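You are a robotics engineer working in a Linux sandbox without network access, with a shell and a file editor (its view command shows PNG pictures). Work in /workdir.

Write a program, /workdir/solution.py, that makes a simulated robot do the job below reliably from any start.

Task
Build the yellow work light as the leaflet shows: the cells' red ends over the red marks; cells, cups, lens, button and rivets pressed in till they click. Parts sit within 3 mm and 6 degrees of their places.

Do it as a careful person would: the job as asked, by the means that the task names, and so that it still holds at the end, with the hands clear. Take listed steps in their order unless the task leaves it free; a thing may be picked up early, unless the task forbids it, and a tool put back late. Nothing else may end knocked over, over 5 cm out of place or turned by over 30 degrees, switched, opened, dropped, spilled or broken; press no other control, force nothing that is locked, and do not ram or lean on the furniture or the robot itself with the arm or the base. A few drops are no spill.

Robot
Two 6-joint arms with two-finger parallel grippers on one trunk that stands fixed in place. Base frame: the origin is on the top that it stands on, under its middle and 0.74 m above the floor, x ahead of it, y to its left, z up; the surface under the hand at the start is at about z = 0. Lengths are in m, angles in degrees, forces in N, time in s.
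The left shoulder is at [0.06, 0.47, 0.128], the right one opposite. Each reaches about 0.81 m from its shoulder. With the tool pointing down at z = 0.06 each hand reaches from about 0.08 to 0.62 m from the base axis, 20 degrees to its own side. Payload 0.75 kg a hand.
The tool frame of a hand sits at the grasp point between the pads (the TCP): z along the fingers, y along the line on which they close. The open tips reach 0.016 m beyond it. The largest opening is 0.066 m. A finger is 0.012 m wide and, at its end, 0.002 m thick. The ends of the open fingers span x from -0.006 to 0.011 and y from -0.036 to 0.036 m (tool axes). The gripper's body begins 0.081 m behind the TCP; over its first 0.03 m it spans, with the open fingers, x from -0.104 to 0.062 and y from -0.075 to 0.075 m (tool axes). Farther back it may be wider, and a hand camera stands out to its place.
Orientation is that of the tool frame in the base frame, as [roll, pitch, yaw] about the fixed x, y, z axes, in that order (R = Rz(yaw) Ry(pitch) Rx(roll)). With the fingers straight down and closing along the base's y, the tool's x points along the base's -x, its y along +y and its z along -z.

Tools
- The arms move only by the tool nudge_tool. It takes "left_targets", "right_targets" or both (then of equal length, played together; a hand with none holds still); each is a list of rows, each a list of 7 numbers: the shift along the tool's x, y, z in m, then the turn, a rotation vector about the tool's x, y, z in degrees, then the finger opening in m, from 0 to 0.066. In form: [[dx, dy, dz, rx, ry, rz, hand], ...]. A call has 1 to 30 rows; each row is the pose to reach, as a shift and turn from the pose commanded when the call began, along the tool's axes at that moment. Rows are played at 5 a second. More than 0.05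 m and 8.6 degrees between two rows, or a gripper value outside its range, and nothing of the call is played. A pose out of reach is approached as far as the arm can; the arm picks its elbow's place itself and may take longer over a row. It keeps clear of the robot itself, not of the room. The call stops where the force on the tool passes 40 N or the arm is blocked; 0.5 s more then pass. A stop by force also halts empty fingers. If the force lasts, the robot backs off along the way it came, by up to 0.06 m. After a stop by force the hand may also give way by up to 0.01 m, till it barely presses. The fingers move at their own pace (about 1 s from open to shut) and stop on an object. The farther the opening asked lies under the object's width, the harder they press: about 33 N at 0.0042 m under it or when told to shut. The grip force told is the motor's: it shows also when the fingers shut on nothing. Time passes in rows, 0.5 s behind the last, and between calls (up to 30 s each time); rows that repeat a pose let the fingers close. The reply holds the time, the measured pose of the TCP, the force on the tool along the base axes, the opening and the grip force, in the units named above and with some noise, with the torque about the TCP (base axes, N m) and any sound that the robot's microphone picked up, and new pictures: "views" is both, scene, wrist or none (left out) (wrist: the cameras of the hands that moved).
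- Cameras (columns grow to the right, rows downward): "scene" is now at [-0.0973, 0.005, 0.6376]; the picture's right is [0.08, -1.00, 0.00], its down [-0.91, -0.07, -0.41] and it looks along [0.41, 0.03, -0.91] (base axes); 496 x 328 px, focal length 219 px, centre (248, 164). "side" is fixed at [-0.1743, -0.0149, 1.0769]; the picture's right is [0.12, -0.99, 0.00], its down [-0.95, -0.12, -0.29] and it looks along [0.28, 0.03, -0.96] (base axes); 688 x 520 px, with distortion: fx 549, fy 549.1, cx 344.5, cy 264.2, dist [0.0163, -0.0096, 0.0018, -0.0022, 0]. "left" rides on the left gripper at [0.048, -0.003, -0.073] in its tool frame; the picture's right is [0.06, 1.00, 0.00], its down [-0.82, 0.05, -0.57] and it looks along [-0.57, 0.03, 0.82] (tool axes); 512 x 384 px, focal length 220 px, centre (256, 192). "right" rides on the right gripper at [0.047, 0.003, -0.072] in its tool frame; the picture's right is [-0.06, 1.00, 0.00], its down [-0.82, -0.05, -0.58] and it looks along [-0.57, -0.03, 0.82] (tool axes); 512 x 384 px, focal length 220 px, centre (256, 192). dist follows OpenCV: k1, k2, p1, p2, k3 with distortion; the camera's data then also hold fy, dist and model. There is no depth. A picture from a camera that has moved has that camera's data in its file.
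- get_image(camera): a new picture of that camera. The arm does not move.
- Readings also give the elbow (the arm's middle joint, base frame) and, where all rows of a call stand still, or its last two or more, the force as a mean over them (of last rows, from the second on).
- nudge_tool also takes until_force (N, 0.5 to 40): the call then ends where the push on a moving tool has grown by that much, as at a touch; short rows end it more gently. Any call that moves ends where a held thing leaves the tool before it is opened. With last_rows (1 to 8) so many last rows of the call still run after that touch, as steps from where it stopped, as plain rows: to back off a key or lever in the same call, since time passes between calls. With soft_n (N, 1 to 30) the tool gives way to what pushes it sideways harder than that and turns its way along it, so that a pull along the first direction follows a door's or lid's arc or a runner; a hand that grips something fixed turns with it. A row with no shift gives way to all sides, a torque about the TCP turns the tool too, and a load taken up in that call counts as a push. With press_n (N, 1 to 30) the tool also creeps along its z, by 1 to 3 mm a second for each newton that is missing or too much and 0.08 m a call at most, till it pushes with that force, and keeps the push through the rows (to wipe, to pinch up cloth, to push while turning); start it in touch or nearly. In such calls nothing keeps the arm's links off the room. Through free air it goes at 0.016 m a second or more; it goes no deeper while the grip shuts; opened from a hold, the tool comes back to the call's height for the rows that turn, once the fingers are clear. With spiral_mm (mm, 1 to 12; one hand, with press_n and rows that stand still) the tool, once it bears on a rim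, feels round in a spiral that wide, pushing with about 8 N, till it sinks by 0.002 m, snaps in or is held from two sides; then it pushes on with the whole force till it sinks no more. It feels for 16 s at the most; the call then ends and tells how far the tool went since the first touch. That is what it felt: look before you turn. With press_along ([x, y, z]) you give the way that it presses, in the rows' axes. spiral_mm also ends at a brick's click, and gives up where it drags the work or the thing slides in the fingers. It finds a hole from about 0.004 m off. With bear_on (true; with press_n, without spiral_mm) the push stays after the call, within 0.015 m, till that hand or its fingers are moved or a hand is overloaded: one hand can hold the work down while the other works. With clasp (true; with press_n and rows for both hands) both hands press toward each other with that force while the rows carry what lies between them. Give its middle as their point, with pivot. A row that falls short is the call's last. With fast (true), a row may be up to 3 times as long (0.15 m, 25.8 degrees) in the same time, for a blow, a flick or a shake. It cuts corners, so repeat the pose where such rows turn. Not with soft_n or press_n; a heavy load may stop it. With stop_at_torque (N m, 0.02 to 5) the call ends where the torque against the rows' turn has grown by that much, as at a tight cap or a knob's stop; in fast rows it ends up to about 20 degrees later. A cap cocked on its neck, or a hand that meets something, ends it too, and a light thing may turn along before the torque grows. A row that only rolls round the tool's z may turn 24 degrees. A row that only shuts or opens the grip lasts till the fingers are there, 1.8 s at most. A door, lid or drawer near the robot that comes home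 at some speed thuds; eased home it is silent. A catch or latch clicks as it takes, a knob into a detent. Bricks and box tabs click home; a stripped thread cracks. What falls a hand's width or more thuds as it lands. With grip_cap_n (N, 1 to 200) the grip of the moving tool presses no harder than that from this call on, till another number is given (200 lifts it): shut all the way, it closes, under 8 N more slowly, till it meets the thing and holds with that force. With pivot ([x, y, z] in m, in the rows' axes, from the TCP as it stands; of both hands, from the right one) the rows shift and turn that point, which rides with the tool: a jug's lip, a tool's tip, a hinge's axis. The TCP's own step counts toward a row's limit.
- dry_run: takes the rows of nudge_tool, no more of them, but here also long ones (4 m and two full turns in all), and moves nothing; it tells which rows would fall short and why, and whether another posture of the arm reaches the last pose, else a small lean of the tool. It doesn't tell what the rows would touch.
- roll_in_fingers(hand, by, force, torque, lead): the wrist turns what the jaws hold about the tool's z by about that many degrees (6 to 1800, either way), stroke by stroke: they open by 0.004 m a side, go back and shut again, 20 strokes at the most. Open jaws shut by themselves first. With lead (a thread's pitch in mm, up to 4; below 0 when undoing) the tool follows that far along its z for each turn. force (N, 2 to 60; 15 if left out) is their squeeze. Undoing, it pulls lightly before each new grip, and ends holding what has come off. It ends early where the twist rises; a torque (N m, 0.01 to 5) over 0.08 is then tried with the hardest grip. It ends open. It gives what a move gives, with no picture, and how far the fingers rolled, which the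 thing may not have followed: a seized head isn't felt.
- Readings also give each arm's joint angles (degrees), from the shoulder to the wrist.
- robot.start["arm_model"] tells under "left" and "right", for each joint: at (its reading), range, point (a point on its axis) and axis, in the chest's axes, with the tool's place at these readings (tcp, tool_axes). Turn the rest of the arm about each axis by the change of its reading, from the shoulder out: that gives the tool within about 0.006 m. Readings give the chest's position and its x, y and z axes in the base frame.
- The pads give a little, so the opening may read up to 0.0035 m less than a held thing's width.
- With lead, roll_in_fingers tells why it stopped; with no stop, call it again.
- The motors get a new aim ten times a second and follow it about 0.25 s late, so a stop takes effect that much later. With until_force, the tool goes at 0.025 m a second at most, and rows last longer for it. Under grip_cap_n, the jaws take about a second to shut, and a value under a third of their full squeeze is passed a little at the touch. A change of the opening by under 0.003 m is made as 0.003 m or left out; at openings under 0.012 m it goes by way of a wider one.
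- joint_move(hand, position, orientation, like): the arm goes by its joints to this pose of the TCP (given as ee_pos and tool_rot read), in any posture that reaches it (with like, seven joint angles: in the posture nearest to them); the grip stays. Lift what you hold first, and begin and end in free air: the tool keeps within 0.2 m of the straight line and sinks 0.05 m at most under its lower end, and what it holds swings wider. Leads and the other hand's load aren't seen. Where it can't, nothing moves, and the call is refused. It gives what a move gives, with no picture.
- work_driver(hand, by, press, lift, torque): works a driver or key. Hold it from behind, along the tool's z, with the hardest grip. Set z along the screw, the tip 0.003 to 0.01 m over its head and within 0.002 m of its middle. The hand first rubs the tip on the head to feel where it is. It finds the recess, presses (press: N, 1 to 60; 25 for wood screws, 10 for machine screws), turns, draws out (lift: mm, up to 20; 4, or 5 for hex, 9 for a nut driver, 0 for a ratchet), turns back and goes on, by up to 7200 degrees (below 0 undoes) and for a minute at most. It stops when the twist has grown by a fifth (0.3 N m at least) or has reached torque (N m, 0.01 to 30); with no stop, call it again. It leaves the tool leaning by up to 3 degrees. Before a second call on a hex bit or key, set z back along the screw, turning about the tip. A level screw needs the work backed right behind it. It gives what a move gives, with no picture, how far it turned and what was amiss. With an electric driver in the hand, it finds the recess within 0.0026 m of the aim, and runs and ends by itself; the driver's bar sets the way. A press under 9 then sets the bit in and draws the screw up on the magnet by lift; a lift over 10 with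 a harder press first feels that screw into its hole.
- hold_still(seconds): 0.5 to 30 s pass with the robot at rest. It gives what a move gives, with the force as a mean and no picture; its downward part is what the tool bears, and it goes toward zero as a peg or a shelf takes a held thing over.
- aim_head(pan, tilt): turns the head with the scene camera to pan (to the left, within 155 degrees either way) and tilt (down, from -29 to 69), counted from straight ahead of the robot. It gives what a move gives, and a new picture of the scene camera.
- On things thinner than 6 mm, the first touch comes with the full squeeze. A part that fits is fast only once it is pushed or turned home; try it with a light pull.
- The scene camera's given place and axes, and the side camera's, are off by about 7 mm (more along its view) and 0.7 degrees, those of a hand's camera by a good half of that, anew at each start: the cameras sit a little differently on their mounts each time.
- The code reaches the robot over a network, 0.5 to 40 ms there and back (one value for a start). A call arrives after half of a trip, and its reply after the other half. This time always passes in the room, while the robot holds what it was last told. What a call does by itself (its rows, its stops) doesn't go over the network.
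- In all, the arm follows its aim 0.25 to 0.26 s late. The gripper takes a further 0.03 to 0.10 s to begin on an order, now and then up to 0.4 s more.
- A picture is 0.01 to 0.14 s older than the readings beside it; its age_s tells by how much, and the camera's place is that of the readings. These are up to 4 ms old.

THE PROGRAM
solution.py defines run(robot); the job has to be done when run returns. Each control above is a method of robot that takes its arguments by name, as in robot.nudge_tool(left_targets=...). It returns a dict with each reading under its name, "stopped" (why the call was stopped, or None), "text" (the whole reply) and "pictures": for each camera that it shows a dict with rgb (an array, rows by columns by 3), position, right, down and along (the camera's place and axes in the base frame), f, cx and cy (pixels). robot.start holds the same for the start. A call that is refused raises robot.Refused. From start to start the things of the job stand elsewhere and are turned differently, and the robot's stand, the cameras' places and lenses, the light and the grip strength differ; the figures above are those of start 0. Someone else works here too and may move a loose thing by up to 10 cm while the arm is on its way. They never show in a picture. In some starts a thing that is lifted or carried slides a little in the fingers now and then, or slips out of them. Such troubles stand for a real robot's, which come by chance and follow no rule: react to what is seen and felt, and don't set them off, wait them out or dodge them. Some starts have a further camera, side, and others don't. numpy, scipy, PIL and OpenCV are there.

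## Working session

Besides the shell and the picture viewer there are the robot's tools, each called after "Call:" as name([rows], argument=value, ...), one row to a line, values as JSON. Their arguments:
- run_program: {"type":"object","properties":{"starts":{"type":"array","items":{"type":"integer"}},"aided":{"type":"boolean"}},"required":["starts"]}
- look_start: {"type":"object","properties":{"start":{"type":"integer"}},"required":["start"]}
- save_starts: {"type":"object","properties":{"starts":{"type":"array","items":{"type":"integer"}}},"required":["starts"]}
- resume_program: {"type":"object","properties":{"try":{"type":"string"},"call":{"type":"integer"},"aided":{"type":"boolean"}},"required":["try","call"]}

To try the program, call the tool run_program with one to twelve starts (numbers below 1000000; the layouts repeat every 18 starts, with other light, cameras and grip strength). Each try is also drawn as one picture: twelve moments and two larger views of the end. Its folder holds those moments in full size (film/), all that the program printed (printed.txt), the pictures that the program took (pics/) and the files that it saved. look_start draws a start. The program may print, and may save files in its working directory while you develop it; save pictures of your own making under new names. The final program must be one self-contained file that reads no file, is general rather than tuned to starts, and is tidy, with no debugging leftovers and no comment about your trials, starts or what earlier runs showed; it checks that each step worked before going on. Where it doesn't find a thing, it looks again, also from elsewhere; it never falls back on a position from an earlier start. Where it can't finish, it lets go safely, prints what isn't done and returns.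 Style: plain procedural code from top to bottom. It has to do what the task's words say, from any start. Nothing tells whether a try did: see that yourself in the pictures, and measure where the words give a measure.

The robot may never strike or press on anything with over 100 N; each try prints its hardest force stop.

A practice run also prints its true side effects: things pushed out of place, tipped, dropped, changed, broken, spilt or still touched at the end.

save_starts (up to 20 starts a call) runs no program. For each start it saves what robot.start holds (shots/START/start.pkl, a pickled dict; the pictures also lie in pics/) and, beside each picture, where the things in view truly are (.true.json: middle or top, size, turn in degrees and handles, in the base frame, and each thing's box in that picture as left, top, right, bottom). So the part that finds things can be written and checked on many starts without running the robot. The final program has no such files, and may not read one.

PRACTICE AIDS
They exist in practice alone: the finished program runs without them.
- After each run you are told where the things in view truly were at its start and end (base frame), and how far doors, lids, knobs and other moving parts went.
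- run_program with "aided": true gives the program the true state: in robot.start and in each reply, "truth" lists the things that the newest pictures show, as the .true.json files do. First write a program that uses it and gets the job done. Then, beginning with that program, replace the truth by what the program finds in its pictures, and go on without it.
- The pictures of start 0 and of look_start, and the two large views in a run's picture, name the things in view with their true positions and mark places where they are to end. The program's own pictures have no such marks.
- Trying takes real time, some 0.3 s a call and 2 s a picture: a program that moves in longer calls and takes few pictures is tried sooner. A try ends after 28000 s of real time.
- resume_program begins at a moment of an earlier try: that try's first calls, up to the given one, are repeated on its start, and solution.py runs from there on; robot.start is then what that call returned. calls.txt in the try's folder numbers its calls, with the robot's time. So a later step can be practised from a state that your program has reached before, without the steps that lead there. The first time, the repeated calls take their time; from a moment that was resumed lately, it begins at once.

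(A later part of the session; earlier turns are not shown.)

View /workdir/v/a.png

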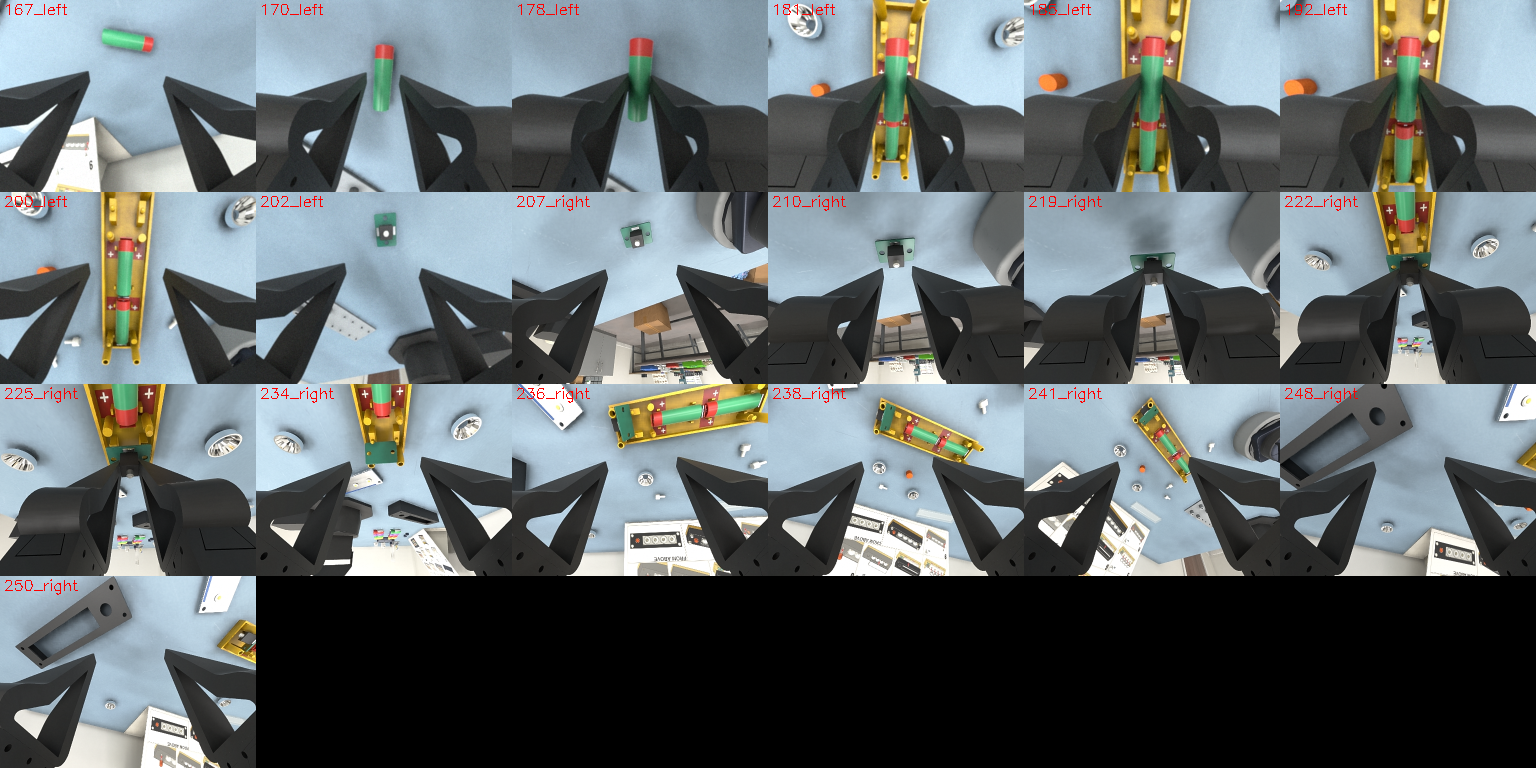

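```bash
cd /workdir; md5sum solution.py; cat src_044/[0-9]*.py | md5sum; wc -l solution.py src/*.py; ls runs | tail -15; ls tools
```

```text
7253118c2380d9ea896d0adb59feceee  solution.py
7253118c2380d9ea896d0adb59feceee  -
  2125 solution.py
    62 src/10_geom.py
    75 src/20_shapes.py
    65 src/25_parts.py
    49 src/27_job.py
   227 src/30_vision.py
    45 src/35_fingers.py
   145 src/40_arms.py
   100 src/45_room.py
   178 src/47_moves.py
   191 src/50_survey.py
   394 src/60_look.py
   158 src/70_plan.py
   359 src/80_work.py
    77 src/90_run.py
  4250 total
043_start7417
043_start7418
043_start7419
044_start9204
044_start9205
044_start9206
044_start9207
044_start9208
044_start9209
044_start9210
044_start9211
044_start9212
044_start9213
044_start9214
044_start9215
ba_back.py
base.py
cups.py
data.py
dev.py
ed.py
fault_drop.py
fault_edge.py
fault_flip.py
held.py
holds.py
holdset.py
hooks.py
kin.py
mk.sh
mock.py
mont.py
pfit.py
replay.py
sheet.py
snap.py
tr.sh
tri.sh
truth.py
unused.py
zoom.py
```

View /workdir/runs/044_start9206/film.png

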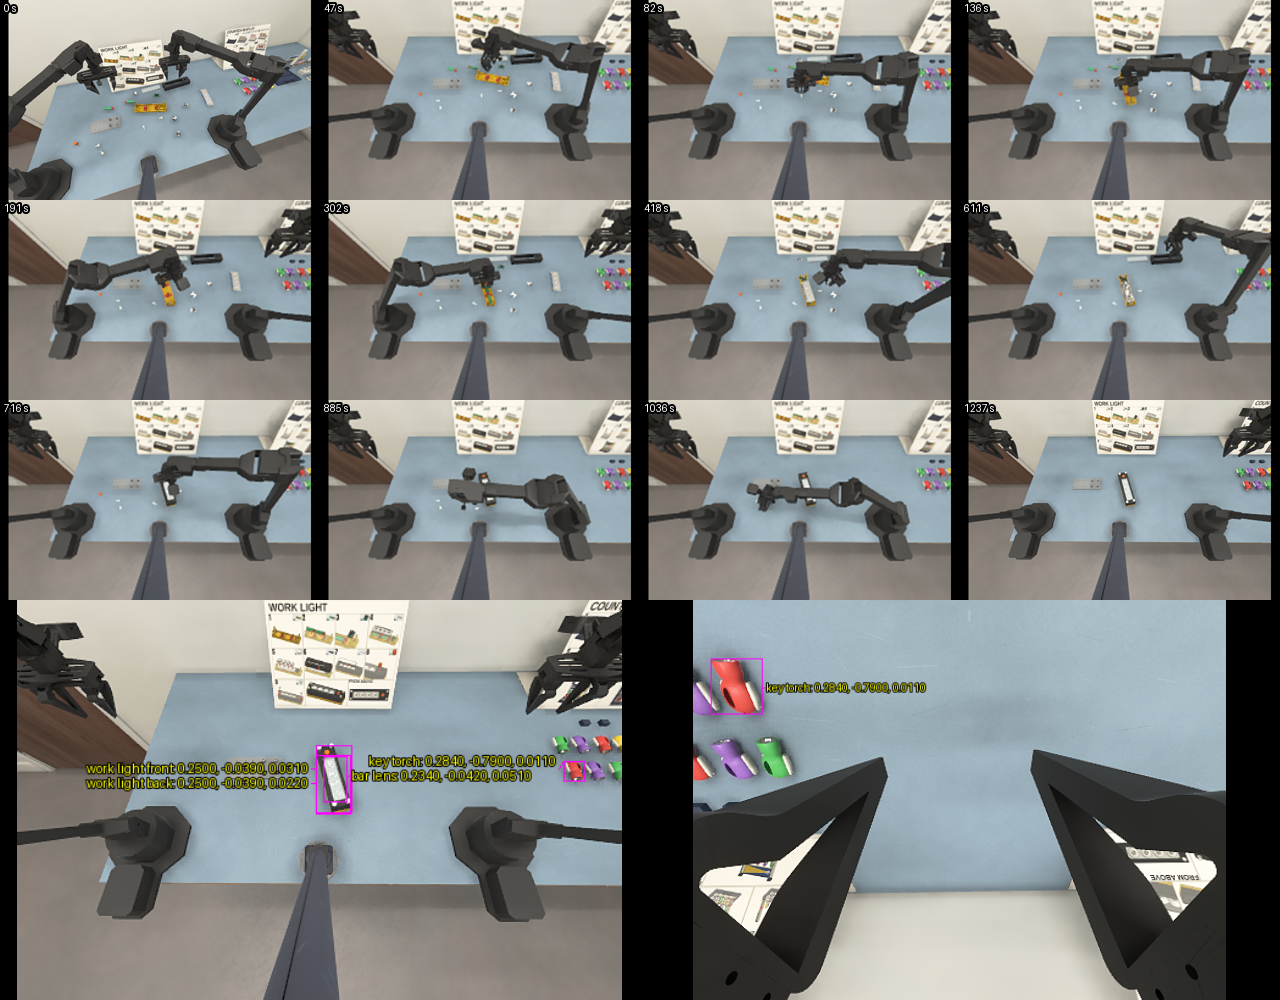

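```bash
cd /workdir; cat src/70_plan.py src/80_work.py
```

```text
# ---------------------------------------------------------------------------------------------
# Choosing grips and places
# ---------------------------------------------------------------------------------------------

# A part that cannot be taken to its seat at a lower cost is first laid down elsewhere. While no
# grip at all is found, the job's "daring" raises this limit and lets the fingers come nearer to things.
DEAREST = 18


def grasps(kind, clumsy):
    """The tool's poses in a part's axes that grip it, each with its cost and the part's width there.

    The clumsy ones serve only for laying it aside.
    """
    grip, leans = GRIPS[kind], (0, 10, -10, 20, -20, 30, -30) + (39, -39, 45) * (kind == "rivet")
    ways = [(0, grip["width"], np.eye(4), 0)]
    if kind == "rivet" or kind == "cell" and clumsy:
        ways += [(4.8 if kind == "rivet" else DEAREST, grip["width"], np.eye(4), 12 * side) for side in SIDES]
    if kind == "rivet" and clumsy:
        ways += [(DEAREST, 23, shift(7) @ turn(z=90), 0)]
    for (cost, width, way, roll), lean, along, spin in product(ways, leans, grip["alongs"], range(0, 360, grip["spin"])):
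        sine, depth = np.sin(lean * RAD), grip["contact"] - grip["low"] - abs(roll) * (width + 10) / 160
        tip = shift(along + depth * sine, 0, grip["contact"]) @ turn(x=roll) @ shift(z=5 * abs(sine) - depth)
        yield (cost + abs(lean) / 8 + abs(along - grip["alongs"][0]) / 15, width,
               inv(lying(kind)) @ way @ turn(z=spin) @ tip @ turn(y=180 - lean) @ inv(TIP))


def pose_cost(arm, pose, opening, around, headroom, overlap=1):
    """How ill a pose suits an arm: infinite if it is out of reach, or the fingers overlap something by more than allowed."""
    if not suits(arm, pose, 4) or not suits(arm, raised(pose, headroom), 1):
        return np.inf
    q, points = joints_for(arm, pose), apply(pose, hand_points(opening))
    body = min(clearance(around, points[:len(BODY)], 7), points[:len(BODY), 2].min() - 3)
    gap = clearance(around, points[len(BODY):], body) if body > -1 else -np.inf
    repeats = sum(np.linalg.norm((pose - tried)[:3] * (50, 50, 50, 1)) < 25 for tried in arm["tried"])
    awkward = max(0, 48 - q[2]) / 8 + max(0, 30 - q[4]) / 8 + abs(q[5]) / 200
    return (7 - gap) ** 2 / 5 + 10 * (gap < -1) + awkward + 1.5 * repeats if gap > -overlap else np.inf


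def can_press(arm, pose, opening):
    """Whether the aims for a hard press at a pose stay as far from the mast as the robot demands."""
    q = joints_for(arm, pose)
    aim = forward(arm["hand"], q + lead(q, DOWNWARD) + 33 * yielding(arm, q))
    return clearance(ROBOT[:1], apply(aim, hand_points(opening)), 6) >= 6


def admitted(job, arm, pose, opening):
    """Whether the robot, which keeps clear of itself, lets a hand come to a pose beside its own arm's base."""
    inward = (SHOULDERS[arm["hand"]] - pose[:3, 3]) * (1, 1, 0)
    rows = rows_for(dict(arm, grip=opening), [joints_for(arm, shift(*3 * unit(inward)) @ pose)])
    return np.linalg.norm(inward) > 220 or "no clear posture" not in job["robot"].dry_run(**rows)["text"]


def plan(job, thing, pose, targets, limit=np.inf):
    """The best arm, grasp, opening and target for bringing a part from a pose to one of the targets, or None."""
    around, pressed, best = obstacles(job, thing), thing["kind"] in ("cell", "cup", "lens", "button"), None
    ways, overlap, limit = list(grasps(thing["kind"], limit == np.inf)), 5 + job["daring"], limit + job["daring"]
    for arm in (arm for arm in job["arms"].values() if arm["known"]):
        for cost, width, grasp in ways:
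            if cost >= limit:
                continue
            extra, opening = min((pose_cost(arm, pose @ grasp, width + room, around, 70, overlap) + (11 - room) / 4,
                                  min(width + room, 66)) for room in (11, 6, 4))
            for target in targets if cost + extra < limit and admitted(job, arm, pose @ grasp, opening) else ():
                camera = apply(target @ grasp, (60, 0, 0)) - job["back"]["pose"][:3, 3]
                total = cost + extra + min(np.linalg.norm(camera[:2]), 160) / 80 + 5 * ((target @ grasp)[2, 0] < -0.6)
                total += pose_cost(arm, target @ grasp, width + 6, around, 45) if total < limit else 0
                if total < limit and (not pressed or can_press(arm, target @ grasp, width)):
                    limit = total
                    best = {"cost": total, "arm": arm, "grasp": grasp, "width": width, "opening": opening, "target": target}
    return best


def seats(job, kind, seat):
    """The equal poses at which the fingers can leave a part in its seat."""
    above = job["back"]["pose"] @ raised(seat, FITS[kind]["release"])
    return [above @ turn(z=spin) for spin in range(0, 360, FITS[kind]["spin"])]


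def spines(places, length):
    """Points along the middle of a footprint, for rows of x, y and heading."""
    along = np.linspace(-length / 2, length / 2, int(length / 25) + 2)
    x, y, yaw = places.T[..., None]
    return np.dstack([x + along * np.cos(yaw * RAD), y + along * np.sin(yaw * RAD), 4 + 0 * x * along])


def from_shoulder(hand, points):
    return np.linalg.norm(points[..., :2] - SHOULDERS[hand][:2], axis=-1)


def grid(xs, ys, yaws):
    return np.stack(np.meshgrid(xs, ys, yaws), axis=-1).reshape(-1, 3).astype(float)


def choose_site(job):
    """Where to build the light so that the fewest parts have to be handled twice, and what lies in the way there."""
    back = job["back"]
    places = np.vstack([np.r_[back["pose"][:2, 3], heading(back["pose"][:, 0])],
                        grid(range(154, 400, 12), range(-156, 157, 12), range(0, 180, 15))])
    middle, ends = spines(places, 170), spines(places, 192)[:, (0, -1)]
    far = {hand: from_shoulder(hand, ends).max(axis=1) for hand in SHOULDERS}
    cost = 1.2 * (np.arange(len(places)) > 0) + np.maximum(np.minimum(*far.values()) - 480, 0) / 100
    cost += 100 * (np.maximum(*far.values()) > 690) + 100 * (np.minimum(*far.values()) > 560)
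    cost[1:] += 100 * (from_shoulder(nearer_arm(job, back)["hand"], places[1:]) > 545)
    fixed = obstacles(job, *job["things"])
    for obstacle, room in zip(fixed, (110, 80, 80, 75, 60, 60)):
        cost += np.maximum(room - ground_gaps(obstacle, middle).min(axis=1), 0) / 5
    gaps = []
    for thing in (thing for thing in job["things"] if thing is not back):
        gap = ground_gaps((shape_of(thing), inv(thing["pose"]), 0), middle).min(axis=1) - 30
        gap[0] = 99
        gaps.append((thing, gap))
        cost += (100 if thing["kind"] == "stand" else 1.1) * (gap < 14) + 0.3 * ramp(-gap, -30, -14)
        if thing["kind"] != "stand":
            cost += np.min([np.maximum(ramp(far[hand], 552, 580), ramp(from_shoulder(hand, thing["pose"][:3, 3]), 560, 600))
                            for hand in SHOULDERS], axis=0)
    best = cost.argmin()
    return flat(*places[best]), sorted(((gap[best], thing) for thing, gap in gaps if gap[best] < 40), key=lambda pair: pair[0])


def free_spots(job, thing, site):
    """Poses on the bare table, clear of the site, that suit a part which is to go there."""
    kind = thing["kind"]
    length, width = FOOTPRINTS[kind][:2]
    places = grid(range(110, 440, 20), range(-400, 401, 20), (0,) if kind in ROUND else range(0, 360, 30))
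    middle = spines(places, length - width)
    around = obstacles(job, thing) + [(SHAPES["back"], inv(site), 10)]
    gap = np.min([ground_gaps(obstacle, middle).min(axis=1) - obstacle[2] for obstacle in around], axis=0) - width / 2
    near = min(SHOULDERS, key=lambda hand: from_shoulder(hand, site[:3, 3]))
    serving = [hand for hand in SHOULDERS if hand == near or from_shoulder(hand, spines(np.array(
        [np.r_[site[:2, 3], heading(site[:, 0])]]), 192)).max() < 560]
    reach = np.min([from_shoulder(hand, places) for hand in serving], axis=0)
    fetch = from_shoulder(nearer_arm(job, thing)["hand"], places)
    cost = (np.maximum(50 - gap, 0) / 10 + np.maximum(abs(reach - 400) - 90, 0) / 15 + np.maximum(fetch - 520, 0) / 15
            + np.linalg.norm(places[:, :2] - footing(thing)[:2, 3], axis=1) / 150)
    while True:
        best = np.where(gap > 12, cost, np.inf).argmin()
        if gap[best] <= 12:
            return
        here = np.linalg.norm(places[:, :2] - places[best, :2], axis=1)
        yield [flat(*place) @ lying(kind) for place in places[(here < 1) & (gap > max(12, min(gap[best], 50) - 10))]]
        gap[here < 45] = 0


def plan_aside(job, thing, site, then=None):
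    """A plan for laying a part on a free spot, from which it can go to one of the poses `then`, or None."""
    for spots in islice(free_spots(job, thing, site), 10):
        if then:
            onward = [(choice["cost"], spot) for spot in spots if (choice := plan(job, thing, spot, then, DEAREST - 2))]
            spots = [spot for cost, spot in onward if cost < min(cost for cost, _ in onward) + 1.5]
        elif thing["kind"] not in ROUND:
            spots = sorted(spots, key=lambda spot: np.linalg.norm(step_between(thing["pose"], spot)[3:]))[:5]
        spots = [spot @ turn(z=spin) for spot in spots for spin in (range(0, 360, 45) if thing["kind"] in ROUND else (0,))]
        if spots and (choice := plan(job, thing, thing["pose"], spots)):
            return choice
    return None


# ---------------------------------------------------------------------------------------------
# Picking up, laying down and pressing in
# ---------------------------------------------------------------------------------------------

ASIDES = [(0, 0), (0, 0), (0, 0), (1, 0.7), (-1, -0.7), (-1, 0.7), (1, -0.7)]


def pick(job, thing, choice):
    arm, grasp, kind = choice["arm"], choice["grasp"], thing["kind"]
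    hover = apply(thing["pose"], skin(kind))[:, 2].max() - apply(thing["pose"] @ grasp, TIP[:3, 3])[2] + 10
    arm["tried"] += [thing["pose"] @ grasp, choice["target"] @ grasp]
    take_turn(job, arm)
    if not seen_by(job, thing, arm["hand"]):
        locate_around(job, look_at(job, arm, thing), thing["pose"][:3, 3])
    arm["grip"] = choice["opening"]
    travel(job, arm, raised(thing["pose"] @ grasp, hover + 8))
    run_up(job, arm, raised(thing["pose"] @ grasp, hover))
    before = thing["pose"]
    found = locate(job, look(job, arm), thing, 9, 0.4)
    if not found or np.linalg.norm((thing["pose"] - before)[:2, 3]) > 20 or thing["pose"][:3, 0] @ before[:3, 0] < 0:
        raise Trouble("the %s has moved" % kind)
    goal = thing["pose"] @ grasp
    align(job, arm, raised(goal, hover), TIP[:3, 3], 1.3)
    sink(job, arm, goal)
    if height_over(arm, goal) > 3:
        rise(job, arm, hover)
        raise Trouble("the fingers did not get round the %s" % kind)
    set_grip(job, arm, 0)
    arm.update(held=thing, width=choice["width"], hold=inv(stepped(grasp, step_between(goal, tool(arm)) * (1, 0, 1, 0, 1, 0))))
    if not thing.pop("fallen", False) and not on_light(job, kind, thing["pose"]):
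        thing["home"] = thing["pose"]
    rise(job, arm, 22)
    find_hold(job, arm, look(job, arm))


def let_go(job, arm, height):
    """Opens a little, but not so far that the fingers' backs bear on anything, and goes up."""
    thing = arm["held"]
    thing["pose"], arm["held"] = tool(arm) @ arm["hold"], None
    set_grip(job, arm, arm["width"] + 6)
    if arm["opening"] < arm["grip"] - 0.8:
        set_grip(job, arm, arm["opening"] - 3.2)
    rise(job, arm, height)
    set_grip(job, arm, 66)


def lay_down(job, arm, target):
    thing = arm["held"]
    travel(job, arm, raised(target, 20) @ inv(arm["hold"]))
    find_hold(job, arm, look(job, arm))
    run_up(job, arm, raised(target, 10) @ inv(arm["hold"]))
    align(job, arm, raised(target, 10) @ inv(arm["hold"]), arm["hold"][:3, 3], 3)
    sink(job, arm, raised(target, -2) @ inv(arm["hold"]))
    ease_off(job, arm)
    let_go(job, arm, apply(target, skin(thing["kind"]))[:, 2].max() + 20)
    thing["pose"] = resting(job, thing["kind"], thing["pose"])[0]
    locate(job, look(job, arm), thing, 12)


def no_grip(job, thing):
    job["daring"] = min(job["daring"] + 3, 15)
    return Trouble("the %s cannot be gripped" % thing["kind"])


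def set_aside(job, thing, site, then=None):
    thing["troubles"] = thing.get("troubles", 0) + 1
    choice = plan_aside(job, thing, site, then)
    if choice is None:
        raise no_grip(job, thing)
    pick(job, thing, choice)
    lay_down(job, choice["arm"], choice["target"])
    thing.update(troubles=0, laid=True)


def put_back(job, arm):
    """Lays the held part where it came from, or on another free spot."""
    thing = arm["held"]
    around = obstacles(job, thing)
    for spots in chain([[thing["home"]]], islice(free_spots(job, thing, job["back"]["pose"]), 10)):
        costs = [pose_cost(arm, spot @ inv(arm["hold"]), arm["width"] + 7, around, 45) for spot in spots]
        if min(costs) < np.inf:
            return lay_down(job, arm, spots[np.argmin(costs)])
    raise Trouble("there is no room for the %s" % thing["kind"])


def feel(job, arm):
    """Feels round in a small spiral for a deep hole. On anything shallow this would only drag the light along."""
    play(job, arm, [arm["aim"]] * 2, press_n=6, spiral_mm=3, press_along=(-tool(arm)[2, :3]).tolist())
    arm.update(aim=arm["joints"], adrift=True)


def press(job, arm, forces):
    """Bears straight down with the fingertips, harder and harder, till something clicks."""
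    aim, give, clicks = aim_at(arm, arm["joints"]), yielding(arm, arm["joints"]), job["clicks"]
    for force in forces:
        reply = play(job, arm, [aim + give * (force - less) for less in (3, 0, 0)])
        if job["clicks"] > clicks or reply["stopped"]:
            break
    ease_off(job, arm)


def track_light(job, view):
    """Corrects the light's pose as far as a picture adds to what is known."""
    back = job["back"]
    prior = belief(back["pose"], (1, 1, 1, 0.3, 0.3, 0.3))
    fit = refine(view, shape_of(back), back["pose"], prior, neighbours(job, back), (4, 3, 2.5, 2))
    if fit["score"] > 0.4 and fit["count"] > 15:
        back["pose"] = fit["pose"]


def doubt_at(point, certainty):
    """How far sideways a point of the light may be off, where a picture gives its pose this certainty."""
    lever = np.c_[np.eye(3), np.cross(np.eye(3), point).T * RAD][:2]
    return np.sqrt(np.linalg.eigvalsh(lever @ np.linalg.inv(certainty / 8 + belief(np.eye(4), (5, 5, 2, 1, 1, 3))[1]) @ lever.T).max())


def foresee(job, arm, pose):
    """The certainty that a picture from this pose would give of the light, past the held part."""
    back, view = job["back"], dict(arm["optics"], pose=pose @ arm["mount"])
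    lines = outline(view, shape_of(back), back["pose"], [(shape_of(arm["held"]), pose @ arm["hold"])])
    seen = inv(view["pose"]) @ back["pose"]
    slopes = edge_slopes(view, seen, lines["edges"][:, :3], image_normals(view, seen, lines["edges"])[1])
    return 0.6 * slopes.T @ (slopes * lines["weight"][:, None])


def find_light(job, view):
    job["light lost"] = not any(locate(job, view, job["back"], radius, least) for least in (0.65, None) for radius in (10, 28))
    return not job["light lost"]


def sight_seat(job, arm, goal, seat):
    """Looks at the light past the held part, from near the pose at which the part goes in."""
    back, around, choices = job["back"], obstacles(job, arm["held"]), []
    beside = unit(goal[:3, 1] * (1, 1, 0))
    for forth, aside in ((forth, aside) for forth in (-15, 15, 50, 85) for aside in (0, -60, 60)):
        pose = within_reach(arm, shift(*(forth * np.cross((0, 0, 1), beside) + aside * beside)) @ raised(goal, 30))
        if suits(arm, pose, 0) and clearance(around, apply(pose, moving_points(arm)), 8) >= 8:
            choices.append((doubt_at(seat, foresee(job, arm, pose)), np.hypot(forth, aside) / 250, pose))
    for doubt, _, pose in sorted(choices, key=lambda choice: sum(choice[:2]))[:3]:
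        travel(job, arm, pose, easing=0.6)
        if find_light(job, look(job, arm)) and doubt_at(seat, back["certainty"]) < doubt + 1.2:
            return
    raise Trouble("the %s's seat is not in sight" % arm["held"]["kind"])


def held_level(job, arm, place):
    """Whether the held part is still level. One that has pivoted on a wall would jam if it were pressed."""
    find_hold(job, arm, look(job, arm))
    return (arm["held"]["pose"] @ inv(job["back"]["pose"] @ place))[2, 2] > np.cos(4 * RAD)


def correct_depth(arm, early):
    """A part that touches down too early lies farther along the camera's line of sight than was thought."""
    sight = unit((arm["hold"] - arm["mount"])[:3, 3])
    drop = -tool(arm)[2, :3] @ sight
    if drop > 0.5 and early > 0:
        arm["hold"] = shift(*sight * min(early, 5) / drop) @ arm["hold"]


def insert(job, arm, place):
    """Brings the held part between its guides, presses it if it is to click, and lets go."""
    back, kind, clicks = job["back"], arm["held"]["kind"], job["clicks"]
    fit = FITS[kind]
    hover, pressed, presses = fit["entry"] - fit["release"] + 5, fit["clicks"] and not fit["release"], 0

    def goal(height, aside=(0, 0)):
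        return back["pose"] @ shift(*aside, height) @ place @ inv(arm["hold"])

    def under(height):
        return job["clicks"] > clicks or height_over(arm, goal(-fit["release"])) < height

    for attempt, aside in enumerate(ASIDES):
        sight_seat(job, arm, goal(hover), place[:3, 3])
        travel(job, arm, goal(hover + 5), 4)
        run_up(job, arm, goal(hover))
        view = look(job, arm)
        find_hold(job, arm, view)
        track_light(job, view)
        align(job, arm, goal(hover, aside), arm["hold"][:3, 3], 0.6)
        sink(job, arm, goal(0 if fit["release"] else -2, aside))
        check_hold(arm)
        if not under(fit["guided"]) and attempt % 2 and kind in ("button", "rivet"):
            feel(job, arm)
        elif kind == "rivet":
            correct_depth(arm, height_over(arm, goal(hover - 5.5)))
        if pressed and job["clicks"] == clicks and under(max(fit["guided"], 6)) and (kind != "cell" or held_level(job, arm, place)):
            press(job, arm, (10, 17, 24, 31))
            presses += 1
        if job["clicks"] > clicks or under(fit["snug"] + 0.25 * attempt) and (attempt or not pressed):
            return let_go(job, arm, 45)
        rise(job, arm, 10 - height_over(arm, goal(hover)))
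        if presses == 3:
            break
    job["light lost"] = True
    raise Trouble("the %s does not go in" % kind)


def tamp(job, thing):
    """Presses a part that stands in its guides with the fingertips."""
    kind, back = thing["kind"], job["back"]
    top = apply(inv(back["pose"]), thing["pose"][:3, 3] * (1, 1, 0) + (0, 0, apply(thing["pose"], skin(kind))[:, 2].max()))
    opening, around = 12 if kind == "cup" else 0, obstacles(job, thing)
    choices = [(arm, shift(*top) @ turn(z=yaw) @ turn(y=180 - lean) @ inv(TIP), lean)
               for arm in job["arms"].values() for yaw in range(0, 360, 30) for lean in (0, 12, -12, 24)]
    costs = [pose_cost(arm, back["pose"] @ place, opening, around, 40) + abs(lean) / 4
             + 20 * (not can_press(arm, back["pose"] @ place, opening))
             + np.linalg.norm(step_between(tool(arm), back["pose"] @ place)) / 150 for arm, place, lean in choices]
    if min(costs) == np.inf:
        raise Trouble("the %s cannot be pressed" % kind)
    arm, place, _ = choices[np.argmin(costs)]
    arm["tried"].append(back["pose"] @ place)
    take_turn(job, arm)
    arm["grip"] = opening
    travel(job, arm, raised(back["pose"] @ place, 22))
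    clicks, meant = job["clicks"], inv(back["pose"]) @ thing["pose"]
    if not find_light(job, look(job, arm)):
        raise Trouble("the light is not where it was")
    thing["pose"] = back["pose"] @ meant
    run_up(job, arm, raised(back["pose"] @ place, 8))
    align(job, arm, raised(back["pose"] @ place, 8), TIP[:3, 3], 1.2)
    sink(job, arm, raised(back["pose"] @ place, -14))
    if job["clicks"] == clicks:
        press(job, arm, (12, 19, 26, 33, 50))
    rise(job, arm, 45)
    set_grip(job, arm, 66)


# ---------------------------------------------------------------------------------------------
# One step of the leaflet, and getting over troubles
# ---------------------------------------------------------------------------------------------

def add_to_light(job, thing, seat):
    back, (x, y, z) = job["back"], seat[:3, 3]
    if thing["kind"] == "cell":
        added = [box(x - 32.3, x + 20.3, -6.5, 6.5, 5, 19, "green", False), box(x + 20.3, x + 32.3, -6.5, 6.5, 5, 19, "red", False)]
    else:
        added = [(kind, tuple(np.add(size, (x, y, z, x, y, z) if kind == "box" else (x, y, z, z, 0, 0))), surface, edges)
                 for kind, size, surface, edges in SOLIDS[form_of(thing)] if (kind, surface) != ("box", "hole")]
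    back["solids"] = back.get("solids", SOLIDS["back"]) + added
    back["shape"] = shape(back["solids"], 2.5)
    forget(job, thing)
    job["left"][thing["kind"]] -= 1
    job["daring"] = 0
    for arm in job["arms"].values():
        arm["tried"] = []


def next_part(job, kind):
    """The part to take next: one that was left on the light, else the least tried and nearest."""
    misled = sum(kind == other for other, _ in job["refuted"]) % 4 > 1
    for search in (sweep, survey) if misled else (survey, sweep):
        if not things_of(job, kind):
            search(job, kind)
    if not things_of(job, kind):
        job["refuted"] = []
        raise Trouble("no %s is in sight" % kind)
    return min(things_of(job, kind), key=lambda thing: (
        not on_light(job, kind, thing["pose"]), thing.get("troubles", 0),
        from_shoulder(nearer_arm(job, thing)["hand"], thing["pose"][:3, 3]) * (not thing.get("laid"))))


def lies_home(job, view, thing, seat):
    """Whether a picture shows a part lying level, the right way round and down on its seat."""
    found = locate(job, view, thing, 6)
    off = inv(job["back"]["pose"] @ seat) @ thing["pose"]
    square = off[2, 2] > np.cos(3.5 * RAD) and (off[0, 0] > 0 or FITS[thing["kind"]]["spin"] < 360)
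    return found and square and np.linalg.norm(off[:2, 3]) < 3.5 and off[2, 3] < 2.8


def fit_part(job, kind, seat):
    """One go at a step of the leaflet; tells whether the step is done."""
    if np.linalg.norm((job["site"] - job["back"]["pose"])[:2, 3]) > 40 and not any(prepare_site(job) for _ in range(8)):
        return False
    thing = next_part(job, kind)
    if not inspect(job, nearer_arm(job, thing), thing):
        return False
    targets = seats(job, kind, seat)
    choice = plan(job, thing, thing["pose"], targets, DEAREST)
    if choice is None:
        set_aside(job, thing, job["back"]["pose"], targets)
        return False
    arm, place = choice["arm"], inv(job["back"]["pose"]) @ choice["target"]
    pick(job, thing, choice)
    clicks = job["clicks"]
    insert(job, arm, place)
    view = look(job, arm)
    track_light(job, view)
    if FITS[kind]["clicks"] and job["clicks"] == clicks:
        tamp(job, thing)
    done = job["clicks"] > clicks if FITS[kind]["clicks"] else lies_home(job, view, thing, seat)
    if done:
        add_to_light(job, thing, seat)
    return done


def regain_light(job):
    """Finds the light again, with the head's camera if a hand's does not, and with it what lies on it."""
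    back, before, arm = job["back"], job["back"]["pose"], nearer_arm(job, job["back"])
    riders = [thing for thing in job["things"] if on_light(job, thing["kind"], thing["pose"])]
    if not seek(job, arm, back):
        seen = glimpse(job, "back" if job["left"]["front"] else "front", before)
        back["pose"] = seen @ turn(z=0 if seen[:3, 0] @ before[:3, 0] > 0 else 180)
        arm = nearer_arm(job, back)
        if not seek(job, arm, back):
            back["pose"] = before
            raise Trouble("the light is not in sight")
    if "solids" not in back:
        view = look(job, arm)
        back["pose"] = right_way_round(view, back["pose"])
        locate(job, view, back, 10)
    for thing in riders:
        thing["pose"] = back["pose"] @ inv(before) @ thing["pose"]
    job["light lost"] = False


def recover(job):
    """Frees the hands after a trouble, and finds the light again if it was lost."""
    for arm in job["arms"].values():
        thing = arm["held"]
        if thing and not holding(arm):
            pose = resting(job, thing["kind"], tool(arm) @ arm["hold"])[0]
            thing.update(pose=pose, sure=False, fallen=thing is not job["back"])
            arm["held"] = None
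            rise(job, arm, 35)
        if arm["held"]:
            put_back(job, arm)
        elif arm["grip"] < 66:
            rise(job, arm, 20)
            set_grip(job, arm, 66)
    if job["light lost"]:
        regain_light(job)


def prepare_site(job):
    """One go at getting the back to where it can be built on; tells whether it is there."""
    back = job["back"]
    site, near = choose_site(job)
    if np.linalg.norm(step_between(site, back["pose"])[[0, 1, 5]]) < 12:
        job["site"] = site
        return True
    arm = nearer_arm(job, back)
    for _, thing in near:
        if not thing["sure"]:
            inspect(job, arm, thing)
            return False
    if near and near[0][0] < 14:
        if inspect(job, arm, near[0][1]):
            set_aside(job, near[0][1], site)
        return False
    choice = plan(job, back, back["pose"], [site, site @ turn(z=180)])
    if choice is None:
        raise no_grip(job, back)
    job["light lost"] = True
    pick(job, back, choice)
    lay_down(job, choice["arm"], choice["target"])
    job["light lost"], job["site"] = False, site
    return True
```

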